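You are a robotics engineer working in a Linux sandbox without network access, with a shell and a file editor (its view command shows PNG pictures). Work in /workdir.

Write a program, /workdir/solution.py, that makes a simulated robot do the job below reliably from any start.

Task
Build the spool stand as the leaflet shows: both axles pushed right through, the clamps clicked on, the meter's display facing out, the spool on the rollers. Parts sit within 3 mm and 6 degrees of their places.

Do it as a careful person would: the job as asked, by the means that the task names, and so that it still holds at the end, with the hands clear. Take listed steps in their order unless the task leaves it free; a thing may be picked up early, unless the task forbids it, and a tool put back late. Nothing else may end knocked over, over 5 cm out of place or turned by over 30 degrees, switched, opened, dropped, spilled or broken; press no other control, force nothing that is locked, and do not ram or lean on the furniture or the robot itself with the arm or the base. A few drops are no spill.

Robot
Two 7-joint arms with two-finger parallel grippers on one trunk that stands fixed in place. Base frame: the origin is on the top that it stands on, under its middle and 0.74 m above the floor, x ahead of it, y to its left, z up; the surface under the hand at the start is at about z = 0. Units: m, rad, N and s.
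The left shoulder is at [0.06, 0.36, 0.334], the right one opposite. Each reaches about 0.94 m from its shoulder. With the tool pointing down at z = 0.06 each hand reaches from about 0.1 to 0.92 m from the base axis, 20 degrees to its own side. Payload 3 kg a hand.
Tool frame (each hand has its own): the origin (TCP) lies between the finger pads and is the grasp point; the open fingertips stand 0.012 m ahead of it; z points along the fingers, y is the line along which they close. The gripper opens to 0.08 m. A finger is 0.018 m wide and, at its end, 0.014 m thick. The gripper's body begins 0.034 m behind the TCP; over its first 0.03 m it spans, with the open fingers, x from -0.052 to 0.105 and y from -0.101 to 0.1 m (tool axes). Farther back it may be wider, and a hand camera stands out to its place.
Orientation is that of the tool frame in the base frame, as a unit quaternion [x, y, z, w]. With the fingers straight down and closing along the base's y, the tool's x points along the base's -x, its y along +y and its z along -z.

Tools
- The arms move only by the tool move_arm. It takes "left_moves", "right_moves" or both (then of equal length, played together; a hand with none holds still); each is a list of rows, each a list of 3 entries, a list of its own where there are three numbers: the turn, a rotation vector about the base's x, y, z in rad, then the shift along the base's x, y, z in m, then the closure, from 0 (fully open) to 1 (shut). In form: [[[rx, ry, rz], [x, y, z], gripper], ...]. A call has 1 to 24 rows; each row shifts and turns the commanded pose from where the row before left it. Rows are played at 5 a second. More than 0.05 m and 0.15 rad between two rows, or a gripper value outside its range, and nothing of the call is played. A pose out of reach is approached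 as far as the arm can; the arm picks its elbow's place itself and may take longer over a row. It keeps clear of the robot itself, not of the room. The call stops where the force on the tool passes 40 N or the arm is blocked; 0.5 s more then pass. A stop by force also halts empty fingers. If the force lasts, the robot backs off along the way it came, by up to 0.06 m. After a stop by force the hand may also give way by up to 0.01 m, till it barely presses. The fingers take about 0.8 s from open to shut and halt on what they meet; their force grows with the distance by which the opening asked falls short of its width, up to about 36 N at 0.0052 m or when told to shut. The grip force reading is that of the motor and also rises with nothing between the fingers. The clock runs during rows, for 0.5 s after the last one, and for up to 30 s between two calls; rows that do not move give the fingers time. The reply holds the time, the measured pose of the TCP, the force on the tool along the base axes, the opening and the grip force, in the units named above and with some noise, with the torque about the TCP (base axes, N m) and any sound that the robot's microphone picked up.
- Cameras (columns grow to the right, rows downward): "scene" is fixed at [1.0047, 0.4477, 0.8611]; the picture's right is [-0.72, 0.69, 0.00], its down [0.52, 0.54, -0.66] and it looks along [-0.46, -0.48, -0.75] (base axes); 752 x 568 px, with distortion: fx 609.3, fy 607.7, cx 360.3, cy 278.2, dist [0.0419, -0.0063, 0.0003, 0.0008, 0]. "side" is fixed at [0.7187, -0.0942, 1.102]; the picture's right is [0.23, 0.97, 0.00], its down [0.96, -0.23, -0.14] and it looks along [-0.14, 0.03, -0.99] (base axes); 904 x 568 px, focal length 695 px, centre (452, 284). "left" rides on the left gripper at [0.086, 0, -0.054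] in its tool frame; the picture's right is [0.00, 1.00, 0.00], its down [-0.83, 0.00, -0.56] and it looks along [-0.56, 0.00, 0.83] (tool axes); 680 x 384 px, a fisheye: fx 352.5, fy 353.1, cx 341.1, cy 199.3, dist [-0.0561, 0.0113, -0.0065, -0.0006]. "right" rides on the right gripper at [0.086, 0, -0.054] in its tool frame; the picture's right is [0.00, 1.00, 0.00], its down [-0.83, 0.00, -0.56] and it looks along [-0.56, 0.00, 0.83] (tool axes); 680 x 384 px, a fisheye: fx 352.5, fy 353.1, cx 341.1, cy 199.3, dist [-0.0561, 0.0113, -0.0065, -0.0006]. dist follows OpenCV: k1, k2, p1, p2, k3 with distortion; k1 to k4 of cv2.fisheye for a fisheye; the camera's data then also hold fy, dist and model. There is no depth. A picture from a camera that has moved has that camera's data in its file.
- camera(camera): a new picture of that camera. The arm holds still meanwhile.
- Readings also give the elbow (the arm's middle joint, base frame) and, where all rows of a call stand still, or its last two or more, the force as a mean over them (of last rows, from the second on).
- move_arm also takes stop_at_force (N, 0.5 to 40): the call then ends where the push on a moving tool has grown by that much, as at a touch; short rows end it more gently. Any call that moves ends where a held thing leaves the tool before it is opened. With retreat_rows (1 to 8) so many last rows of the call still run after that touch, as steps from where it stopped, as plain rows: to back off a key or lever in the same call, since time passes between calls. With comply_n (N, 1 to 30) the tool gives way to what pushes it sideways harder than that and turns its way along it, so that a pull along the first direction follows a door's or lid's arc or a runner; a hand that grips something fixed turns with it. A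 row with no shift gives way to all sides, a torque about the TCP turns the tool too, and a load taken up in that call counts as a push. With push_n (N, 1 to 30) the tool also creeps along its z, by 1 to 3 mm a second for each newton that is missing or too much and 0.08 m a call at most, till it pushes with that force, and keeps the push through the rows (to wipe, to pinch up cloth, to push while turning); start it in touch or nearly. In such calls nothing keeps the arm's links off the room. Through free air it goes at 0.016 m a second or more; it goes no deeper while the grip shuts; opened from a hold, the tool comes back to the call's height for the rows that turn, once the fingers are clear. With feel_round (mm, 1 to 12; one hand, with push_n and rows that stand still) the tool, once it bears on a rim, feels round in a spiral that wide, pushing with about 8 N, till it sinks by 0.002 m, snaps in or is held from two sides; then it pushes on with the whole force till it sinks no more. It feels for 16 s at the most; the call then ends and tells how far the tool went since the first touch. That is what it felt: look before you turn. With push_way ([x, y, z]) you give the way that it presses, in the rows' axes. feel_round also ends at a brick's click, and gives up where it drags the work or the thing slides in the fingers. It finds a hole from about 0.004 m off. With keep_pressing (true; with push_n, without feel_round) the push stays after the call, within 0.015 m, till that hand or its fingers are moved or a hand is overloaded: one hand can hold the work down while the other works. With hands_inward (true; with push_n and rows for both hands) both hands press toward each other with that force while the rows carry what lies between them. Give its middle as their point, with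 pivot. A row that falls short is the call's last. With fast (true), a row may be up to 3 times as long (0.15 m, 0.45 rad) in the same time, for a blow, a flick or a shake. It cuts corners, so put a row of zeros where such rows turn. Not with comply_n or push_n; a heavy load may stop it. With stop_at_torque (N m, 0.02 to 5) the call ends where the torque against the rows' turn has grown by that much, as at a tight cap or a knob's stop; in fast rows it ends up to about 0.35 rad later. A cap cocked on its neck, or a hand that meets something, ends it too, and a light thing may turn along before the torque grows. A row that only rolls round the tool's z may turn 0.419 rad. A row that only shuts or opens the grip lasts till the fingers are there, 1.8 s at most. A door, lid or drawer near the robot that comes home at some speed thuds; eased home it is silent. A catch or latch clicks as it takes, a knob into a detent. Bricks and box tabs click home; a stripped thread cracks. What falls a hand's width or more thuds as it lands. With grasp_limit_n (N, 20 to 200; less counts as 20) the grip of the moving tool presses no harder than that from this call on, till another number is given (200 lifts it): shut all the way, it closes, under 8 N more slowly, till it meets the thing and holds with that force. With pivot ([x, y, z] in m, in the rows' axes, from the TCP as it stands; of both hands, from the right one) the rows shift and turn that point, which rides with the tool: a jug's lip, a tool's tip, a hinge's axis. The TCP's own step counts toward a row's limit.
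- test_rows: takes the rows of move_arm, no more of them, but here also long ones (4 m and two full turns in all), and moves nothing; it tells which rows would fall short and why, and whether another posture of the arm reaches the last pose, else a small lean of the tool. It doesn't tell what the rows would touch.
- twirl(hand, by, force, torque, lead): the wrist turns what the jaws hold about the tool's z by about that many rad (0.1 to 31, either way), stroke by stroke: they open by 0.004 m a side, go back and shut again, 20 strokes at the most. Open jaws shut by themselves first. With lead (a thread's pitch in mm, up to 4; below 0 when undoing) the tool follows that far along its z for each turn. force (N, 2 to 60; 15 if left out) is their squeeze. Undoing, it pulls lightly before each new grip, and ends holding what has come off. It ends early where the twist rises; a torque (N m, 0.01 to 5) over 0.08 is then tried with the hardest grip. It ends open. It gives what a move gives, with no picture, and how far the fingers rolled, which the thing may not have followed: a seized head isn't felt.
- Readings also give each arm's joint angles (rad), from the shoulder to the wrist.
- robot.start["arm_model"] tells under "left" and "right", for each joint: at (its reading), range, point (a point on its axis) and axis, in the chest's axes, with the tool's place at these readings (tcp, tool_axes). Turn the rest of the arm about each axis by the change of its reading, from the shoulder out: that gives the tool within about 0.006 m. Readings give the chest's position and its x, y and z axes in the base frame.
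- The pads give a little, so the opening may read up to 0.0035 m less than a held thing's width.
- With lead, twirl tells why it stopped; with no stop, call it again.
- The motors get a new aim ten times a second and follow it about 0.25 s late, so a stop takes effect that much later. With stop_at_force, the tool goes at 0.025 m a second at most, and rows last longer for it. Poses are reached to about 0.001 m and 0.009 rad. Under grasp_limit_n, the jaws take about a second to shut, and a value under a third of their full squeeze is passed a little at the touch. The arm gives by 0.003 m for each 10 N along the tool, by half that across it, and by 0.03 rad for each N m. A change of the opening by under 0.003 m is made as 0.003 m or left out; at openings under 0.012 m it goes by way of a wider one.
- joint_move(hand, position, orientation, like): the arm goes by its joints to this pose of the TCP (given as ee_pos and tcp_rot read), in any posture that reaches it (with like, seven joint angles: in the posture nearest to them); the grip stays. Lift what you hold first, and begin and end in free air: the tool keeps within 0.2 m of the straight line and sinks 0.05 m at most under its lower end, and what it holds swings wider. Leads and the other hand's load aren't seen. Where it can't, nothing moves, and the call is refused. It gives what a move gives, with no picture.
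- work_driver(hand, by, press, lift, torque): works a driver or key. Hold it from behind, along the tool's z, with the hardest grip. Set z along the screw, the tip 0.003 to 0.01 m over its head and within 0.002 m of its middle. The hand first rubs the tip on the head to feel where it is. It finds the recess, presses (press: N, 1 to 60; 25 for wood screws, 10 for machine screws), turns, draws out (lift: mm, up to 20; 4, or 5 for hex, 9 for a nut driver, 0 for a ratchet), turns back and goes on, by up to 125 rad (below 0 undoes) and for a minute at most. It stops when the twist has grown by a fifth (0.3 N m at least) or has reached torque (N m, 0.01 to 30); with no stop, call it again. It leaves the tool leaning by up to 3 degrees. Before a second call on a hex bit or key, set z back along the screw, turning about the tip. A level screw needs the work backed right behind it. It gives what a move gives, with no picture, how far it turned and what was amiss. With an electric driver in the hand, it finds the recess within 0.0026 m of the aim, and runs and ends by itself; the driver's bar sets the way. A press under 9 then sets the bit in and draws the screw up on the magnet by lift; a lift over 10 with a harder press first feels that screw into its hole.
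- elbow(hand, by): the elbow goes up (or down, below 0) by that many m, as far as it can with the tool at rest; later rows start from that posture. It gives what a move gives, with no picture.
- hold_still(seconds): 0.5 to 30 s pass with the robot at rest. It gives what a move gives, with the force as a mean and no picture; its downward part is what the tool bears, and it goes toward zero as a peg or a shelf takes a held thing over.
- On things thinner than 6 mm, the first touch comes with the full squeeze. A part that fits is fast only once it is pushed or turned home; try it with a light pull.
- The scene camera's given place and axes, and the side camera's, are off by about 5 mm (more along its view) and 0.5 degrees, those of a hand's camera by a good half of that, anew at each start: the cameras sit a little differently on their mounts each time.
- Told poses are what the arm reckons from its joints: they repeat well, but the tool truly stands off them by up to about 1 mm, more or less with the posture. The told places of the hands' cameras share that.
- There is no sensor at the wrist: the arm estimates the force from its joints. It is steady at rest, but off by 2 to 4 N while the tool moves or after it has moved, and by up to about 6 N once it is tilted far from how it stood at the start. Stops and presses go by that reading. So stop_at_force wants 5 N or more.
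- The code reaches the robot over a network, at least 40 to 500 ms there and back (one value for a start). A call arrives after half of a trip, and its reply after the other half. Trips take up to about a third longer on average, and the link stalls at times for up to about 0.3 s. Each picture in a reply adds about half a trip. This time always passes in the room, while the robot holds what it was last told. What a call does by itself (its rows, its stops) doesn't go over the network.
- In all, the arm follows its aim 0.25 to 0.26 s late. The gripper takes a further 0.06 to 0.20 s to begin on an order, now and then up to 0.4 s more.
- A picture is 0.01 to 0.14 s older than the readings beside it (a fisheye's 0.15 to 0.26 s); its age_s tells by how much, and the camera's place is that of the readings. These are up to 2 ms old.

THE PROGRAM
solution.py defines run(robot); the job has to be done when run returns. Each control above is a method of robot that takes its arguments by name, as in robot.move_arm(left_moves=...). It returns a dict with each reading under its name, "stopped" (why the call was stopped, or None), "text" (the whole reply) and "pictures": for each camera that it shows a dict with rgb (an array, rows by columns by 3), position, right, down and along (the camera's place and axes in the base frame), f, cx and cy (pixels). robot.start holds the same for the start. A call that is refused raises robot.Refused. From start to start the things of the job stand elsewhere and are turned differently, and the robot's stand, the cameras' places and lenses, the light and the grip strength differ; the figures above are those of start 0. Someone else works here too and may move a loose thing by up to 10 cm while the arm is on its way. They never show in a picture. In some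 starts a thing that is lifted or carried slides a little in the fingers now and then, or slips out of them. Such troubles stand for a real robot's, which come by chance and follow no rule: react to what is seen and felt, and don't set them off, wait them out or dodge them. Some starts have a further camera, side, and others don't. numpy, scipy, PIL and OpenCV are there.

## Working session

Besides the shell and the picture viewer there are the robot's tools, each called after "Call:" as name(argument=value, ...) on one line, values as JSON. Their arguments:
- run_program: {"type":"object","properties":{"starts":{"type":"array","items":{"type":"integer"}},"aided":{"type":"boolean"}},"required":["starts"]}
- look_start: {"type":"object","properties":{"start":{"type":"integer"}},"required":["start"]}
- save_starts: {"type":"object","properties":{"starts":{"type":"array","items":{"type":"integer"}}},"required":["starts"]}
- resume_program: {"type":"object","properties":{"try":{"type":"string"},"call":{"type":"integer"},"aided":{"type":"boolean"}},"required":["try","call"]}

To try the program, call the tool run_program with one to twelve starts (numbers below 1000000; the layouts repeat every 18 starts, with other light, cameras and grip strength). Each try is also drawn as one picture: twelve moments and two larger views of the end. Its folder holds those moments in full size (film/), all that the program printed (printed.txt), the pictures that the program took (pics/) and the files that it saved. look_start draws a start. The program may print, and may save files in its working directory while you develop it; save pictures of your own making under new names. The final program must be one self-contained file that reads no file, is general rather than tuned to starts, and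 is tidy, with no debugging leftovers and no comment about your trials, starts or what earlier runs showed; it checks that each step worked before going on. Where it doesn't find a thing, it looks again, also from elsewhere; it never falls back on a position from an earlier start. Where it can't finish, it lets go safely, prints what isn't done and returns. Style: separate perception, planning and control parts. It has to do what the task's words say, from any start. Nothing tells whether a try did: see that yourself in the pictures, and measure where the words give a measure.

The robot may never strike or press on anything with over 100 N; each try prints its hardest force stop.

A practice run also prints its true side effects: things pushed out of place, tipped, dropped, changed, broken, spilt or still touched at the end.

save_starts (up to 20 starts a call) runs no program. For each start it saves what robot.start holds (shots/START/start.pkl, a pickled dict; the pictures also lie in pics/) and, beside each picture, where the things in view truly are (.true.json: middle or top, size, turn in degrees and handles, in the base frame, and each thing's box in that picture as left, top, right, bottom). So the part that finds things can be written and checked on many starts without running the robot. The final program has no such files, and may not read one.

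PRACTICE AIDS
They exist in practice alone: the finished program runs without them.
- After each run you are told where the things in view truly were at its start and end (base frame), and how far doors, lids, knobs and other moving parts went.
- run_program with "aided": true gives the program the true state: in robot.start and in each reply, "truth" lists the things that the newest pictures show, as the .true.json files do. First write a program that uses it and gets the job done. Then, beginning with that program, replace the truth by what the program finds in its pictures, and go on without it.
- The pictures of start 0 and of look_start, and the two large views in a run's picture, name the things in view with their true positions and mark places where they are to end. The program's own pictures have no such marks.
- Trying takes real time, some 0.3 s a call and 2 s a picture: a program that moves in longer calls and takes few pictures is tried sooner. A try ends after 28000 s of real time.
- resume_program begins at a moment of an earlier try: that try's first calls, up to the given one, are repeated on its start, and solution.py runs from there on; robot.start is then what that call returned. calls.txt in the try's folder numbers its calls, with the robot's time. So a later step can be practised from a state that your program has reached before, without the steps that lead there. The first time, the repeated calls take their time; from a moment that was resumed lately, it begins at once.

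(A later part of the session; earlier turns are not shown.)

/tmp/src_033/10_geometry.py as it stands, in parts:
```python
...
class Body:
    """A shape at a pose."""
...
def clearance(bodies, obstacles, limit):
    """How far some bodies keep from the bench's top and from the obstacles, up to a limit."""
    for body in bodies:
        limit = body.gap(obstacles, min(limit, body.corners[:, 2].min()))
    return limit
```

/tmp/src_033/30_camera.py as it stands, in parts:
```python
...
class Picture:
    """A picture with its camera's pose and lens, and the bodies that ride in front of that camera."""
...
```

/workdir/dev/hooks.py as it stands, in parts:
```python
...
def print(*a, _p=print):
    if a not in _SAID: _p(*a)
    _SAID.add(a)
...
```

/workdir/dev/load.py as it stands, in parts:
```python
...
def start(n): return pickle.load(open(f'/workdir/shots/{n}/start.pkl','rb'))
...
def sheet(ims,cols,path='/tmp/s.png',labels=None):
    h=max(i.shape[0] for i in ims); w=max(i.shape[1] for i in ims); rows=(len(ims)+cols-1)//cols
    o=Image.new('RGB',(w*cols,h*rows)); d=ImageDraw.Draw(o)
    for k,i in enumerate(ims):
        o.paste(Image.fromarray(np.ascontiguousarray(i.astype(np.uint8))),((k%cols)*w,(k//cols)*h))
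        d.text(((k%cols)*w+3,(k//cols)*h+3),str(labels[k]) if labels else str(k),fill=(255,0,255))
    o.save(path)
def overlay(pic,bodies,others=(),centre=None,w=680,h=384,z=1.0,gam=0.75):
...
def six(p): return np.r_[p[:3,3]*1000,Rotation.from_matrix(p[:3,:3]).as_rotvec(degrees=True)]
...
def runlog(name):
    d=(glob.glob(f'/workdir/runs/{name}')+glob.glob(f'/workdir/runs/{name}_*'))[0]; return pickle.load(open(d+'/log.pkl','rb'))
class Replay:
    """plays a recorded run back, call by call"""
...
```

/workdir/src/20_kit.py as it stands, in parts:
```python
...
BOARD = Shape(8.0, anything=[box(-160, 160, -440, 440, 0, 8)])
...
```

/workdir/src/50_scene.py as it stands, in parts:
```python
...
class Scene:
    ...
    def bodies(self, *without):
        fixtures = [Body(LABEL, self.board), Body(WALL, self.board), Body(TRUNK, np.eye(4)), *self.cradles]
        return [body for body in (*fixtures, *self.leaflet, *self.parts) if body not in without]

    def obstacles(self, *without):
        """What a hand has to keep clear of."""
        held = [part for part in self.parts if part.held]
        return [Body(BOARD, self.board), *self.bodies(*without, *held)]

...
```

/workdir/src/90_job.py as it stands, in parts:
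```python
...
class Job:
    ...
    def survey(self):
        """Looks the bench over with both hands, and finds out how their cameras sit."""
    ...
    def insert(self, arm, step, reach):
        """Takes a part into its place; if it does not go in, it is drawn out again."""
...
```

Call:
run_program(starts=[72,73,74,75,76,77,80,82,83,87,88,89], aided=true)

```text
start 72: the program ran to its end; ended at 752 s after 436 calls; force stops 0; side effects: none; picture: runs/034_start72/film.png
truly, at the start (base frame, m): side cheek middle [0.55, -0.405, 0.027], turned 90.0 degrees; side cheek middle [0.55, -0.343, 0.027], turned 90.0 degrees; red bearing middle [0.589, -0.265, 0.019], turned 0.0 degrees; red bearing middle [0.589, -0.205, 0.019], turned 0.0 degrees; red bearing middle [0.519, -0.265, 0.019], turned 0.0 degrees; red bearing middle [0.519, -0.205, 0.019], turned 0.0 degrees; flanged roller middle [0.429, -0.235, 0.026], turned 0.0 degrees; knobbed axle middle [0.595, 0.221, 0.021], turned 0.0 degrees; flanged roller middle [0.359, -0.235, 0.026], turned 0.0 degrees; knobbed axle middle [0.535, 0.221, 0.021], turned 0.0 degrees; desiccant cartridge middle [0.57, -0.135, 0.022], turned 90.0 degrees; humidity meter middle [0.553, 0.408, 0.024], turned 124.0 degrees; filament guide middle [0.42, -0.135, 0.048], turned 90.0 degrees; sample spool middle [0.41, 0.32, 0.08], turned -143.0 degrees; bearing clamp middle [0.395, -0.405, 0.022], turned 90.0 degrees; bearing clamp middle [0.395, -0.343, 0.022], turned 90.0 degrees
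truly, at the end (base frame, m): side cheek middle [0.5, -0.046, 0.036], turned 90.0 degrees; side cheek middle [0.5, 0.026, 0.036], turned 90.0 degrees; red bearing middle [0.54, -0.047, 0.052], turned 0.0 degrees; red bearing middle [0.54, 0.026, 0.052], turned 0.0 degrees; red bearing middle [0.46, -0.047, 0.052], turned 0.0 degrees; red bearing middle [0.46, 0.026, 0.052], turned 0.0 degrees; flanged roller middle [0.459, -0.01, 0.051], turned -180.0 degrees; knobbed axle middle [0.54, -0.006, 0.051], turned 0.0 degrees; flanged roller middle [0.541, -0.011, 0.051], turned 0.0 degrees; knobbed axle middle [0.459, -0.005, 0.051], turned 0.0 degrees; desiccant cartridge middle [0.5, -0.011, 0.032], turned 90.0 degrees; humidity meter middle [0.583, -0.01, 0.034], turned 90.0 degrees; filament guide middle [0.415, -0.01, 0.058], turned 90.0 degrees; sample spool middle [0.5, -0.01, 0.122], turned 0.0 degrees; bearing clamp middle [0.5, -0.046, 0.058], turned 90.0 degrees; bearing clamp middle [0.5, 0.026, 0.058], turned 90.0 degrees
calls 436 pics 90 cpu 132

start 73: the program ran to its end; ended at 987 s after 459 calls; force stops 0; side effects: none; picture: runs/034_start73/film.png
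truly, at the start (base frame, m): side cheek middle [0.55, -0.405, 0.027], turned 90.0 degrees; side cheek middle [0.55, -0.343, 0.027], turned 90.0 degrees; red bearing middle [0.589, -0.265, 0.019], turned 0.0 degrees; red bearing middle [0.589, -0.205, 0.019], turned 0.0 degrees; red bearing middle [0.519, -0.265, 0.019], turned 0.0 degrees; red bearing middle [0.519, -0.205, 0.019], turned 0.0 degrees; flanged roller middle [0.429, -0.235, 0.026], turned 0.0 degrees; knobbed axle middle [0.594, 0.222, 0.021], turned 0.0 degrees; flanged roller middle [0.359, -0.235, 0.026], turned 0.0 degrees; knobbed axle middle [0.534, 0.222, 0.021], turned 0.0 degrees; desiccant cartridge middle [0.57, -0.135, 0.022], turned 90.0 degrees; humidity meter middle [0.638, 0.439, 0.022], turned 65.0 degrees; filament guide middle [0.42, -0.135, 0.048], turned 90.0 degrees; sample spool middle [0.41, 0.32, 0.08], turned -137.0 degrees; bearing clamp middle [0.395, -0.405, 0.022], turned 90.0 degrees; bearing clamp middle [0.395, -0.343, 0.022], turned 90.0 degrees
truly, at the end (base frame, m): side cheek middle [0.5, -0.046, 0.036], turned 90.0 degrees; side cheek middle [0.5, 0.026, 0.036], turned 90.0 degrees; red bearing middle [0.541, -0.046, 0.052], turned 1.0 degrees; red bearing middle [0.54, 0.025, 0.052], turned 1.0 degrees; red bearing middle [0.46, -0.046, 0.052], turned 0.0 degrees; red bearing middle [0.46, 0.026, 0.052], turned 0.0 degrees; flanged roller middle [0.46, -0.01, 0.051], turned -179.0 degrees; knobbed axle middle [0.541, -0.006, 0.051], turned 2.0 degrees; flanged roller middle [0.541, -0.01, 0.051], turned 1.0 degrees; knobbed axle middle [0.46, -0.006, 0.051], turned 0.0 degrees; desiccant cartridge middle [0.501, -0.01, 0.032], turned 90.0 degrees;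 humidity meter middle [0.583, -0.01, 0.034], turned 90.0 degrees; filament guide middle [0.415, -0.01, 0.058], turned 90.0 degrees; sample spool middle [0.5, -0.01, 0.122], turned 0.0 degrees; bearing clamp middle [0.5, -0.046, 0.058], turned 90.0 degrees; bearing clamp middle [0.5, 0.026, 0.058], turned 90.0 degrees
roller: the roller did not go in
calls 459 pics 93 cpu 142

start 74: the program ran to its end; ended at 859 s after 460 calls; force stops 0; side effects: none; picture: runs/034_start74/film.png
truly, at the start (base frame, m): side cheek middle [0.55, -0.405, 0.027], turned 90.0 degrees; side cheek middle [0.55, -0.343, 0.027], turned 90.0 degrees; red bearing middle [0.589, -0.265, 0.019], turned 0.0 degrees; red bearing middle [0.589, -0.205, 0.019], turned 0.0 degrees; red bearing middle [0.519, -0.265, 0.019], turned 0.0 degrees; red bearing middle [0.519, -0.205, 0.019], turned 0.0 degrees; flanged roller middle [0.429, -0.235, 0.026], turned 0.0 degrees; knobbed axle middle [0.594, 0.222, 0.021], turned 0.0 degrees; flanged roller middle [0.359, -0.235, 0.026], turned 0.0 degrees; knobbed axle middle [0.534, 0.222, 0.021], turned 0.0 degrees; desiccant cartridge middle [0.57, -0.135, 0.022], turned 90.0 degrees; humidity meter middle [0.602, 0.447, 0.021], turned -90.0 degrees; filament guide middle [0.42, -0.135, 0.048], turned 90.0 degrees; sample spool middle [0.41, 0.32, 0.08], turned -144.0 degrees; bearing clamp middle [0.395, -0.405, 0.022], turned 90.0 degrees; bearing clamp middle [0.395, -0.343, 0.022], turned 90.0 degrees
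truly, at the end (base frame, m): side cheek middle [0.5, -0.046, 0.036], turned 90.0 degrees; side cheek middle [0.5, 0.026, 0.036], turned 90.0 degrees; red bearing middle [0.541, -0.046, 0.052], turned 0.0 degrees; red bearing middle [0.54, 0.026, 0.052], turned 0.0 degrees; red bearing middle [0.46, -0.046, 0.052], turned 0.0 degrees; red bearing middle [0.46, 0.026, 0.052], turned 1.0 degrees; flanged roller middle [0.46, -0.01, 0.051], turned 1.0 degrees; knobbed axle middle [0.541, -0.006, 0.051], turned -1.0 degrees; flanged roller middle [0.541, -0.01, 0.051], turned 0.0 degrees; knobbed axle middle [0.46, -0.006, 0.051], turned 1.0 degrees; desiccant cartridge middle [0.5, -0.01, 0.032], turned 90.0 degrees; humidity meter middle [0.583, -0.01, 0.034], turned 90.0 degrees; filament guide middle [0.415, -0.01, 0.058], turned 90.0 degrees; sample spool middle [0.5, -0.01, 0.122], turned 0.0 degrees; bearing clamp middle [0.5, -0.046, 0.058], turned 90.0 degrees; bearing clamp middle [0.5, 0.026, 0.058], turned 90.0 degrees
calls 460 pics 88 cpu 129

start 75: the program ran to its end; ended at 851 s after 465 calls; force stops 0; side effects: none; picture: runs/034_start75/film.png
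truly, at the start (base frame, m): side cheek middle [0.55, -0.405, 0.027], turned 90.0 degrees; side cheek middle [0.55, -0.343, 0.027], turned 90.0 degrees; red bearing middle [0.589, -0.265, 0.019], turned 0.0 degrees; red bearing middle [0.589, -0.205, 0.019], turned 0.0 degrees; red bearing middle [0.519, -0.265, 0.019], turned 0.0 degrees; red bearing middle [0.519, -0.205, 0.019], turned 0.0 degrees; flanged roller middle [0.429, -0.235, 0.026], turned 0.0 degrees; knobbed axle middle [0.595, 0.221, 0.021], turned 0.0 degrees; flanged roller middle [0.359, -0.235, 0.026], turned 0.0 degrees; knobbed axle middle [0.535, 0.221, 0.021], turned 0.0 degrees; desiccant cartridge middle [0.57, -0.135, 0.022], turned 90.0 degrees; humidity meter middle [0.613, 0.458, 0.007], turned -136.0 degrees; filament guide middle [0.42, -0.135, 0.048], turned 90.0 degrees; sample spool middle [0.41, 0.32, 0.08], turned -134.0 degrees; bearing clamp middle [0.395, -0.405, 0.022], turned 90.0 degrees; bearing clamp middle [0.395, -0.343, 0.022], turned 90.0 degrees
truly, at the end (base frame, m): side cheek middle [0.501, -0.046, 0.036], turned 90.0 degrees; side cheek middle [0.501, 0.026, 0.036], turned 90.0 degrees; red bearing middle [0.541, -0.046, 0.052], turned 0.0 degrees; red bearing middle [0.541, 0.026, 0.052], turned 0.0 degrees; red bearing middle [0.46, -0.046, 0.052], turned 0.0 degrees; red bearing middle [0.46, 0.026, 0.052], turned 0.0 degrees; flanged roller middle [0.46, -0.011, 0.051], turned 0.0 degrees; knobbed axle middle [0.541, -0.006, 0.051], turned 0.0 degrees; flanged roller middle [0.541, -0.01, 0.051], turned 0.0 degrees; knobbed axle middle [0.46, -0.006, 0.051], turned 0.0 degrees; desiccant cartridge middle [0.5, -0.01, 0.032], turned 90.0 degrees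; humidity meter middle [0.583, -0.01, 0.034], turned 90.0 degrees; filament guide middle [0.415, -0.01, 0.058], turned 90.0 degrees; sample spool middle [0.5, -0.009, 0.122], turned 0.0 degrees; bearing clamp middle [0.501, -0.046, 0.058], turned 90.0 degrees; bearing clamp middle [0.501, 0.026, 0.058], turned 90.0 degrees
calls 465 pics 93 cpu 146

start 76: the program ran to its end; ended at 940 s after 434 calls; force stops 0; side effects: none; picture: runs/034_start76/film.png
truly, at the start (base frame, m): side cheek middle [0.55, -0.405, 0.027], turned 90.0 degrees; side cheek middle [0.55, -0.343, 0.027], turned 90.0 degrees; red bearing middle [0.589, -0.265, 0.019], turned 0.0 degrees; red bearing middle [0.589, -0.205, 0.019], turned 0.0 degrees; red bearing middle [0.519, -0.265, 0.019], turned 0.0 degrees; red bearing middle [0.519, -0.205, 0.019], turned 0.0 degrees; flanged roller middle [0.429, -0.235, 0.026], turned 0.0 degrees; knobbed axle middle [0.594, 0.222, 0.021], turned 0.0 degrees; flanged roller middle [0.359, -0.235, 0.026], turned 0.0 degrees; knobbed axle middle [0.534, 0.222, 0.021], turned 0.0 degrees; desiccant cartridge middle [0.57, -0.135, 0.022], turned 90.0 degrees; humidity meter middle [0.609, 0.412, 0.024], turned -4.0 degrees; filament guide middle [0.42, -0.135, 0.048], turned 90.0 degrees; sample spool middle [0.41, 0.32, 0.08], turned -140.0 degrees; bearing clamp middle [0.395, -0.405, 0.022], turned 90.0 degrees; bearing clamp middle [0.395, -0.343, 0.022], turned 90.0 degrees
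truly, at the end (base frame, m): side cheek middle [0.5, -0.046, 0.036], turned 90.0 degrees; side cheek middle [0.5, 0.026, 0.036], turned 90.0 degrees; red bearing middle [0.54, -0.046, 0.052], turned 0.0 degrees; red bearing middle [0.54, 0.026, 0.052], turned 0.0 degrees; red bearing middle [0.459, -0.046, 0.052], turned -1.0 degrees; red bearing middle [0.459, 0.026, 0.052], turned 0.0 degrees; flanged roller middle [0.459, -0.009, 0.051], turned 0.0 degrees; knobbed axle middle [0.54, -0.006, 0.051], turned 0.0 degrees; flanged roller middle [0.54, -0.011, 0.051], turned 0.0 degrees; knobbed axle middle [0.459, -0.005, 0.051], turned 0.0 degrees; desiccant cartridge middle [0.5, -0.01, 0.032], turned 90.0 degrees; humidity meter middle [0.583, -0.01, 0.034], turned 90.0 degrees; filament guide middle [0.415, -0.01, 0.058], turned 90.0 degrees; sample spool middle [0.5, -0.01, 0.122], turned 0.0 degrees; bearing clamp middle [0.5, -0.046, 0.058], turned 90.0 degrees; bearing clamp middle [0.5, 0.026, 0.058], turned 90.0 degrees
calls 434 pics 90 cpu 130

start 77: the program ran to its end; ended at 942 s after 484 calls; force stops 0; side effects: none; picture: runs/034_start77/film.png
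truly, at the start (base frame, m): side cheek middle [0.55, -0.455, 0.027], turned 90.0 degrees; side cheek middle [0.55, -0.393, 0.027], turned 90.0 degrees; red bearing middle [0.589, -0.315, 0.019], turned 0.0 degrees; red bearing middle [0.589, -0.255, 0.019], turned 0.0 degrees; red bearing middle [0.519, -0.315, 0.019], turned 0.0 degrees; red bearing middle [0.519, -0.255, 0.019], turned 0.0 degrees; flanged roller middle [0.429, -0.285, 0.026], turned 0.0 degrees; knobbed axle middle [0.594, 0.172, 0.021], turned 0.0 degrees; flanged roller middle [0.359, -0.285, 0.026], turned 0.0 degrees; knobbed axle middle [0.534, 0.172, 0.021], turned 0.0 degrees; desiccant cartridge middle [0.57, -0.185, 0.022], turned 90.0 degrees; humidity meter middle [0.618, 0.302, 0.024], turned 173.0 degrees; filament guide middle [0.42, -0.185, 0.048], turned 90.0 degrees; sample spool middle [0.41, 0.27, 0.08], turned -140.0 degrees; bearing clamp middle [0.395, -0.455, 0.022], turned 90.0 degrees; bearing clamp middle [0.395, -0.393, 0.022], turned 90.0 degrees
truly, at the end (base frame, m): side cheek middle [0.501, -0.096, 0.036], turned 90.0 degrees; side cheek middle [0.5, -0.024, 0.036], turned 90.0 degrees; red bearing middle [0.541, -0.096, 0.052], turned 1.0 degrees; red bearing middle [0.54, -0.024, 0.052], turned 1.0 degrees; red bearing middle [0.46, -0.096, 0.052], turned 0.0 degrees; red bearing middle [0.46, -0.024, 0.052], turned 0.0 degrees; flanged roller middle [0.46, -0.06, 0.051], turned -3.0 degrees; knobbed axle middle [0.541, -0.056, 0.051], turned 178.0 degrees; flanged roller middle [0.541, -0.061, 0.051], turned 1.0 degrees; knobbed axle middle [0.46, -0.056, 0.051], turned -7.0 degrees; desiccant cartridge middle [0.5, -0.06, 0.032], turned 90.0 degrees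; humidity meter middle [0.583, -0.06, 0.034], turned 90.0 degrees; filament guide middle [0.415, -0.06, 0.058], turned 90.0 degrees; sample spool middle [0.5, -0.059, 0.122], turned 1.0 degrees; bearing clamp middle [0.501, -0.096, 0.058], turned 90.0 degrees; bearing clamp middle [0.5, -0.024, 0.058], turned 90.0 degrees
bearing: the bearing slipped out of the hand
calls 484 pics 97 cpu 146

start 80: the program ran to its end; ended at 774 s after 429 calls; force stops 0; side effects: none; picture: runs/034_start80/film.png
truly, at the start (base frame, m): side cheek middle [0.55, -0.405, 0.027], turned 90.0 degrees; side cheek middle [0.55, -0.343, 0.027], turned 90.0 degrees; red bearing middle [0.589, -0.265, 0.019], turned 0.0 degrees; red bearing middle [0.589, -0.205, 0.019], turned 0.0 degrees; red bearing middle [0.519, -0.265, 0.019], turned 0.0 degrees; red bearing middle [0.519, -0.205, 0.019], turned 0.0 degrees; flanged roller middle [0.429, -0.235, 0.026], turned 0.0 degrees; knobbed axle middle [0.595, 0.221, 0.021], turned 0.0 degrees; flanged roller middle [0.359, -0.235, 0.026], turned 0.0 degrees; knobbed axle middle [0.535, 0.221, 0.021], turned 0.0 degrees; desiccant cartridge middle [0.57, -0.135, 0.022], turned 90.0 degrees; humidity meter middle [0.63, 0.393, 0.024], turned -139.0 degrees; filament guide middle [0.42, -0.135, 0.048], turned 90.0 degrees; sample spool middle [0.41, 0.32, 0.08], turned -139.0 degrees; bearing clamp middle [0.395, -0.405, 0.022], turned 90.0 degrees; bearing clamp middle [0.395, -0.343, 0.022], turned 90.0 degrees
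truly, at the end (base frame, m): side cheek middle [0.5, -0.046, 0.036], turned 90.0 degrees; side cheek middle [0.5, 0.026, 0.036], turned 90.0 degrees; red bearing middle [0.54, -0.046, 0.052], turned -1.0 degrees; red bearing middle [0.54, 0.026, 0.052], turned 0.0 degrees; red bearing middle [0.459, -0.046, 0.052], turned 0.0 degrees; red bearing middle [0.459, 0.026, 0.052], turned 0.0 degrees; flanged roller middle [0.459, -0.009, 0.051], turned 0.0 degrees; knobbed axle middle [0.54, -0.005, 0.051], turned 0.0 degrees; flanged roller middle [0.541, -0.009, 0.051], turned -180.0 degrees; knobbed axle middle [0.459, -0.006, 0.051], turned 0.0 degrees; desiccant cartridge middle [0.5, -0.01, 0.032], turned 90.0 degrees; humidity meter middle [0.583, -0.01, 0.034], turned 90.0 degrees; filament guide middle [0.415, -0.01, 0.058], turned 90.0 degrees; sample spool middle [0.5, -0.01, 0.122], turned 0.0 degrees; bearing clamp middle [0.5, -0.046, 0.058], turned 90.0 degrees; bearing clamp middle [0.5, 0.026, 0.058], turned 90.0 degrees
calls 429 pics 89 cpu 131

start 82: the program ran to its end; ended at 954 s after 507 calls; force stops 0; side effects: none; picture: runs/034_start82/film.png
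truly, at the start (base frame, m): side cheek middle [0.55, -0.405, 0.027], turned 90.0 degrees; side cheek middle [0.55, -0.343, 0.027], turned 90.0 degrees; red bearing middle [0.589, -0.265, 0.019], turned 0.0 degrees; red bearing middle [0.589, -0.205, 0.019], turned 0.0 degrees; red bearing middle [0.519, -0.265, 0.019], turned 0.0 degrees; red bearing middle [0.519, -0.205, 0.019], turned 0.0 degrees; flanged roller middle [0.429, -0.235, 0.026], turned 0.0 degrees; knobbed axle middle [0.594, 0.222, 0.021], turned 0.0 degrees; flanged roller middle [0.359, -0.235, 0.026], turned 0.0 degrees; knobbed axle middle [0.534, 0.222, 0.021], turned 0.0 degrees; desiccant cartridge middle [0.57, -0.135, 0.022], turned 90.0 degrees; humidity meter middle [0.564, 0.455, 0.007], turned 175.0 degrees; filament guide middle [0.42, -0.135, 0.048], turned 90.0 degrees; sample spool middle [0.41, 0.32, 0.08], turned -142.0 degrees; bearing clamp middle [0.395, -0.405, 0.022], turned 90.0 degrees; bearing clamp middle [0.395, -0.343, 0.022], turned 90.0 degrees
truly, at the end (base frame, m): side cheek middle [0.501, -0.046, 0.036], turned 90.0 degrees; side cheek middle [0.5, 0.026, 0.036], turned 90.0 degrees; red bearing middle [0.541, -0.046, 0.052], turned 1.0 degrees; red bearing middle [0.54, 0.026, 0.052], turned 0.0 degrees; red bearing middle [0.46, -0.046, 0.052], turned 0.0 degrees; red bearing middle [0.46, 0.026, 0.052], turned 0.0 degrees; flanged roller middle [0.46, -0.009, 0.051], turned 0.0 degrees; knobbed axle middle [0.541, -0.006, 0.051], turned 0.0 degrees; flanged roller middle [0.541, -0.01, 0.051], turned -180.0 degrees; knobbed axle middle [0.46, -0.006, 0.051], turned 0.0 degrees; desiccant cartridge middle [0.501, -0.01, 0.032], turned 90.0 degrees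; humidity meter middle [0.583, -0.01, 0.034], turned 90.0 degrees; filament guide middle [0.415, -0.01, 0.058], turned 90.0 degrees; sample spool middle [0.5, -0.009, 0.122], turned 0.0 degrees; bearing clamp middle [0.501, -0.046, 0.058], turned 90.0 degrees; bearing clamp middle [0.5, 0.026, 0.058], turned 90.0 degrees
calls 507 pics 95 cpu 165

start 83: the program ran to its end; ended at 1220 s after 550 calls; force stops 0; side effects: none; picture: runs/034_start83/film.png
truly, at the start (base frame, m): side cheek middle [0.55, -0.505, 0.027], turned 90.0 degrees; side cheek middle [0.55, -0.443, 0.027], turned 90.0 degrees; red bearing middle [0.589, -0.365, 0.019], turned 0.0 degrees; red bearing middle [0.589, -0.305, 0.019], turned 0.0 degrees; red bearing middle [0.519, -0.365, 0.019], turned 0.0 degrees; red bearing middle [0.519, -0.305, 0.019], turned 0.0 degrees; flanged roller middle [0.429, -0.335, 0.026], turned 0.0 degrees; knobbed axle middle [0.594, 0.122, 0.021], turned 0.0 degrees; flanged roller middle [0.359, -0.335, 0.026], turned 0.0 degrees; knobbed axle middle [0.534, 0.122, 0.021], turned 0.0 degrees; desiccant cartridge middle [0.57, -0.235, 0.022], turned 90.0 degrees; humidity meter middle [0.633, 0.249, 0.024], turned -145.0 degrees; filament guide middle [0.42, -0.235, 0.048], turned 90.0 degrees; sample spool middle [0.41, 0.22, 0.08], turned -140.0 degrees; bearing clamp middle [0.395, -0.505, 0.022], turned 90.0 degrees; bearing clamp middle [0.395, -0.443, 0.022], turned 90.0 degrees
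truly, at the end (base frame, m): side cheek middle [0.501, -0.146, 0.036], turned 90.0 degrees; side cheek middle [0.501, -0.074, 0.036], turned 90.0 degrees; red bearing middle [0.541, -0.147, 0.052], turned 0.0 degrees; red bearing middle [0.541, -0.074, 0.052], turned 0.0 degrees; red bearing middle [0.46, -0.146, 0.052], turned 0.0 degrees; red bearing middle [0.46, -0.074, 0.052], turned 0.0 degrees; flanged roller middle [0.46, -0.109, 0.051], turned -167.0 degrees; knobbed axle middle [0.541, -0.106, 0.051], turned -180.0 degrees; flanged roller middle [0.541, -0.11, 0.051], turned -180.0 degrees; knobbed axle middle [0.46, -0.106, 0.051], turned 0.0 degrees; desiccant cartridge middle [0.501, -0.11, 0.032], turned 90.0 degrees; humidity meter middle [0.584, -0.11, 0.034], turned 90.0 degrees; filament guide middle [0.416, -0.11, 0.058], turned 90.0 degrees; sample spool middle [0.501, -0.109, 0.122], turned 0.0 degrees; bearing clamp middle [0.501, -0.146, 0.058], turned 90.0 degrees; bearing clamp middle [0.501, -0.074, 0.058], turned 89.0 degrees
bearing: the bearing did not go in
bearing: the bearing slipped out of the hand
axle: the axle has slid in the hand
clamp: the clamp did not go in
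calls 550 pics 102 cpu 201

start 87: the program ran to its end; ended at 971 s after 478 calls; force stops 0; side effects: none; picture: runs/034_start87/film.png
truly, at the start (base frame, m): side cheek middle [0.55, -0.455, 0.027], turned 90.0 degrees; side cheek middle [0.55, -0.393, 0.027], turned 90.0 degrees; red bearing middle [0.589, -0.315, 0.019], turned 0.0 degrees; red bearing middle [0.589, -0.255, 0.019], turned 0.0 degrees; red bearing middle [0.519, -0.315, 0.019], turned 0.0 degrees; red bearing middle [0.519, -0.255, 0.019], turned 0.0 degrees; flanged roller middle [0.429, -0.285, 0.026], turned 0.0 degrees; knobbed axle middle [0.594, 0.172, 0.021], turned 0.0 degrees; flanged roller middle [0.359, -0.285, 0.026], turned 0.0 degrees; knobbed axle middle [0.534, 0.172, 0.021], turned 0.0 degrees; desiccant cartridge middle [0.57, -0.185, 0.022], turned 90.0 degrees; humidity meter middle [0.579, 0.346, 0.024], turned 37.0 degrees; filament guide middle [0.42, -0.185, 0.048], turned 90.0 degrees; sample spool middle [0.41, 0.27, 0.08], turned -142.0 degrees; bearing clamp middle [0.395, -0.455, 0.022], turned 90.0 degrees; bearing clamp middle [0.395, -0.393, 0.022], turned 90.0 degrees
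truly, at the end (base frame, m): side cheek middle [0.5, -0.096, 0.036], turned 90.0 degrees; side cheek middle [0.5, -0.024, 0.036], turned 90.0 degrees; red bearing middle [0.54, -0.096, 0.052], turned -1.0 degrees; red bearing middle [0.541, -0.024, 0.052], turned -1.0 degrees; red bearing middle [0.46, -0.097, 0.052], turned 0.0 degrees; red bearing middle [0.46, -0.024, 0.052], turned 1.0 degrees; flanged roller middle [0.459, -0.06, 0.051], turned 0.0 degrees; knobbed axle middle [0.541, -0.056, 0.051], turned -3.0 degrees; flanged roller middle [0.541, -0.06, 0.051], turned 0.0 degrees; knobbed axle middle [0.46, -0.056, 0.051], turned 0.0 degrees; desiccant cartridge middle [0.5, -0.06, 0.032], turned 90.0 degrees; humidity meter middle [0.583, -0.06, 0.034], turned 90.0 degrees; filament guide middle [0.415, -0.06, 0.058], turned 90.0 degrees; sample spool middle [0.5, -0.06, 0.122], turned -1.0 degrees; bearing clamp middle [0.5, -0.096, 0.058], turned 90.0 degrees; bearing clamp middle [0.5, -0.024, 0.058], turned 90.0 degrees
cartridge: the cartridge slipped out of the hand
roller: the right hand missed the roller
calls 478 pics 99 cpu 157

start 88: the program ran to its end; ended at 1478 s after 709 calls; force stops 0; side effects: none; picture: runs/034_start88/film.png
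truly, at the start (base frame, m): side cheek middle [0.816, -0.215, 0.027], turned -145.0 degrees; side cheek middle [0.702, -0.207, 0.027], turned 135.0 degrees; red bearing middle [0.675, -0.124, 0.019], turned 45.0 degrees; red bearing middle [0.632, -0.082, 0.019], turned 45.0 degrees; red bearing middle [0.625, -0.174, 0.019], turned 45.0 degrees; red bearing middle [0.583, -0.131, 0.019], turned 45.0 degrees; flanged roller middle [0.54, -0.216, 0.026], turned 45.0 degrees; knobbed axle middle [0.334, 0.224, 0.021], turned 45.0 degrees; flanged roller middle [0.491, -0.266, 0.026], turned 45.0 degrees; knobbed axle middle [0.292, 0.181, 0.021], turned 45.0 degrees; desiccant cartridge middle [0.569, -0.046, 0.022], turned 135.0 degrees; humidity meter middle [0.298, 0.359, 0.007], turned 139.0 degrees; filament guide middle [0.463, -0.152, 0.048], turned 135.0 degrees; sample spool middle [0.134, 0.163, 0.08], turned -89.0 degrees; bearing clamp middle [0.637, -0.36, 0.022], turned 135.0 degrees; bearing clamp middle [0.593, -0.317, 0.022], turned 135.0 degrees
truly, at the end (base frame, m): side cheek middle [0.457, -0.032, 0.036], turned 135.0 degrees; side cheek middle [0.406, 0.019, 0.036], turned 135.0 degrees; red bearing middle [0.486, -0.004, 0.052], turned 44.0 degrees; red bearing middle [0.435, 0.047, 0.052], turned 45.0 degrees; red bearing middle [0.429, -0.061, 0.052], turned -134.0 degrees; red bearing middle [0.377, -0.01, 0.052], turned 44.0 degrees; flanged roller middle [0.402, -0.035, 0.051], turned 45.0 degrees; knobbed axle middle [0.458, 0.025, 0.051], turned 45.0 degrees; flanged roller middle [0.46, 0.023, 0.051], turned -135.0 degrees; knobbed axle middle [0.4, -0.032, 0.051], turned 44.0 degrees; desiccant cartridge middle [0.432,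 -0.007, 0.032], turned 135.0 degrees; humidity meter middle [0.49, 0.052, 0.034], turned 135.0 degrees; filament guide middle [0.372, -0.067, 0.058], turned 134.0 degrees; sample spool middle [0.432, -0.007, 0.122], turned -151.0 degrees; bearing clamp middle [0.457, -0.032, 0.058], turned 135.0 degrees; bearing clamp middle [0.406, 0.019, 0.058], turned 135.0 degrees
bearing: the bearing did not go in
axle: the axle slipped out of the hand
meter: the right hand missed the meter
meter: the meter is not where it was
meter: the meter has slid in the hand
spool: the right arm would fall short
calls 709 pics 124 cpu 322

start 89: the program ran to its end; ended at 5 s after 2 calls; force stops 0; side effects: none; picture: runs/034_start89/film.png
truly, at the start (base frame, m): side cheek middle [0.55, -0.405, 0.027], turned 90.0 degrees; side cheek middle [0.55, -0.343, 0.027], turned 90.0 degrees; red bearing middle [0.589, -0.265, 0.019], turned 0.0 degrees; red bearing middle [0.589, -0.205, 0.019], turned 0.0 degrees; red bearing middle [0.519, -0.265, 0.019], turned 0.0 degrees; red bearing middle [0.519, -0.205, 0.019], turned 0.0 degrees; flanged roller middle [0.429, -0.235, 0.026], turned 0.0 degrees; knobbed axle middle [0.594, 0.222, 0.021], turned 0.0 degrees; flanged roller middle [0.359, -0.235, 0.026], turned 0.0 degrees; knobbed axle middle [0.534, 0.222, 0.021], turned 0.0 degrees; desiccant cartridge middle [0.57, -0.135, 0.022], turned 90.0 degrees; humidity meter middle [0.525, 0.488, 0.016], turned -99.0 degrees; filament guide middle [0.42, -0.135, 0.048], turned 90.0 degrees; sample spool middle [0.41, 0.32, 0.08], turned -149.0 degrees; bearing clamp middle [0.395, -0.405, 0.022], turned 90.0 degrees; bearing clamp middle [0.395, -0.343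, 0.022], turned 90.0 degrees
truly, at the end (base frame, m): side cheek middle [0.55, -0.405, 0.027], turned 90.0 degrees; side cheek middle [0.55, -0.343, 0.027], turned 90.0 degrees; red bearing middle [0.589, -0.265, 0.019], turned 0.0 degrees; red bearing middle [0.589, -0.205, 0.019], turned 0.0 degrees; red bearing middle [0.519, -0.265, 0.019], turned 0.0 degrees; red bearing middle [0.519, -0.205, 0.019], turned 0.0 degrees; flanged roller middle [0.429, -0.235, 0.026], turned 0.0 degrees; knobbed axle middle [0.594, 0.222, 0.021], turned 0.0 degrees; flanged roller middle [0.359, -0.235, 0.026], turned 0.0 degrees; knobbed axle middle [0.534, 0.222, 0.021], turned 0.0 degrees; desiccant cartridge middle [0.57, -0.135, 0.022], turned 90.0 degrees; humidity meter middle [0.525, 0.488, 0.016], turned -99.0 degrees; filament guide middle [0.42, -0.135, 0.048], turned 90.0 degrees; sample spool middle [0.41, 0.32, 0.08], turned -149.0 degrees; bearing clamp middle [0.395, -0.405, 0.022], turned 90.0 degrees; bearing clamp middle [0.395, -0.343, 0.022], turned 90.0 degrees
Stopped: there is no free way for the hand. Not done: cartridge, cheek, cheek, bearing, bearing, bearing, bearing, roller, roller, axle, axle, clamp, clamp, guide, meter, spool
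calls 2 pics 0 cpu 2
```

```bash
cd /workdir; export OMP_NUM_THREADS=1; cat > /tmp/t89.py <<'E'
import sys; sys.path.insert(0,'/workdir/dev')
from load import *
import traceback
R=Replay('034_start89'); job=Job(R); print(six(job.scene.board)); print([ (c[0],list(c[1])) for c in R.log])
for a in job.arms: print(six(a.pose),a.joints, clearance(a.bodies(a.pose),job.scene.obstacles(),0.05))
try: job.survey()
except Exception: print(traceback.format_exc()[-800:])
ims=[overlay(Picture(d),[Body(BOARD,job.scene.board)],w=760,h=570) for d in R.start['pictures'].values()]
sheet(ims,2)
E
python /tmp/t89.py; python - <<'E'
import sys; sys.path.insert(0,'/workdir/dev')
from load import *
import os
for d in sorted(glob.glob('runs/034*')):
    name=os.path.basename(d); log,notes=runlog(name)
    for i,c in enumerate(log):
        for l in c[2].get('text','').split('\n'):
            if 'leant' in l or 'blocked' in l or 'struck' in l: print(name,i,l[:120])
E
```

```text
[481.44  -7.34  -0.05  -0.     0.    -0.31]
[('start', []), ('test_rows', ['left_moves']), ('move_arm', ['left_moves'])]
[625.2   66.3  308.8    0.18 179.89   0.  ] [ 0.4   0.29  0.09  1.75 -0.03  1.11  0.5 ] 0.05
[ 484.  -495.8  356.3    0.   180.     0. ] [-0.3  -0.33 -0.01  2.36 -0.    1.11 -0.3 ] -0.003048387843288314
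Traceback (most recent call last):
  File "/tmp/t89.py", line 6, in <module>
    try: job.survey()
         ~~~~~~~~~~^^
  File "/workdir/src/90_job.py", line 75, in survey
    self.park(self.other(arm))
    ~~~~~~~~~^^^^^^^^^^^^^^^^^
  File "/workdir/src/90_job.py", line 52, in park
    self.go(arm, make_pose((0.48, 0.42 if arm.side == "left" else -0.40, 0.33), DOWN), HIGH, wait=0)
    ~~~~~~~^^^^^^^^^^^^^^^^^^^^^^^^^^^^^^^^^^^^^^^^^^^^^^^^^^^^^^^^^^^^^^^^^^^^^^^^^^^^^^^^^^^^^^^^^
  File "/workdir/src/90_job.py", line 38, in go
    route = plan_route(arm, goal, postures[0], obstacles, floor)
  File "/workdir/src/70_planning.py", line 46, in plan_route
    raise Trouble("there is no free way for the hand")
load.Trouble: there is no free way for the hand
```

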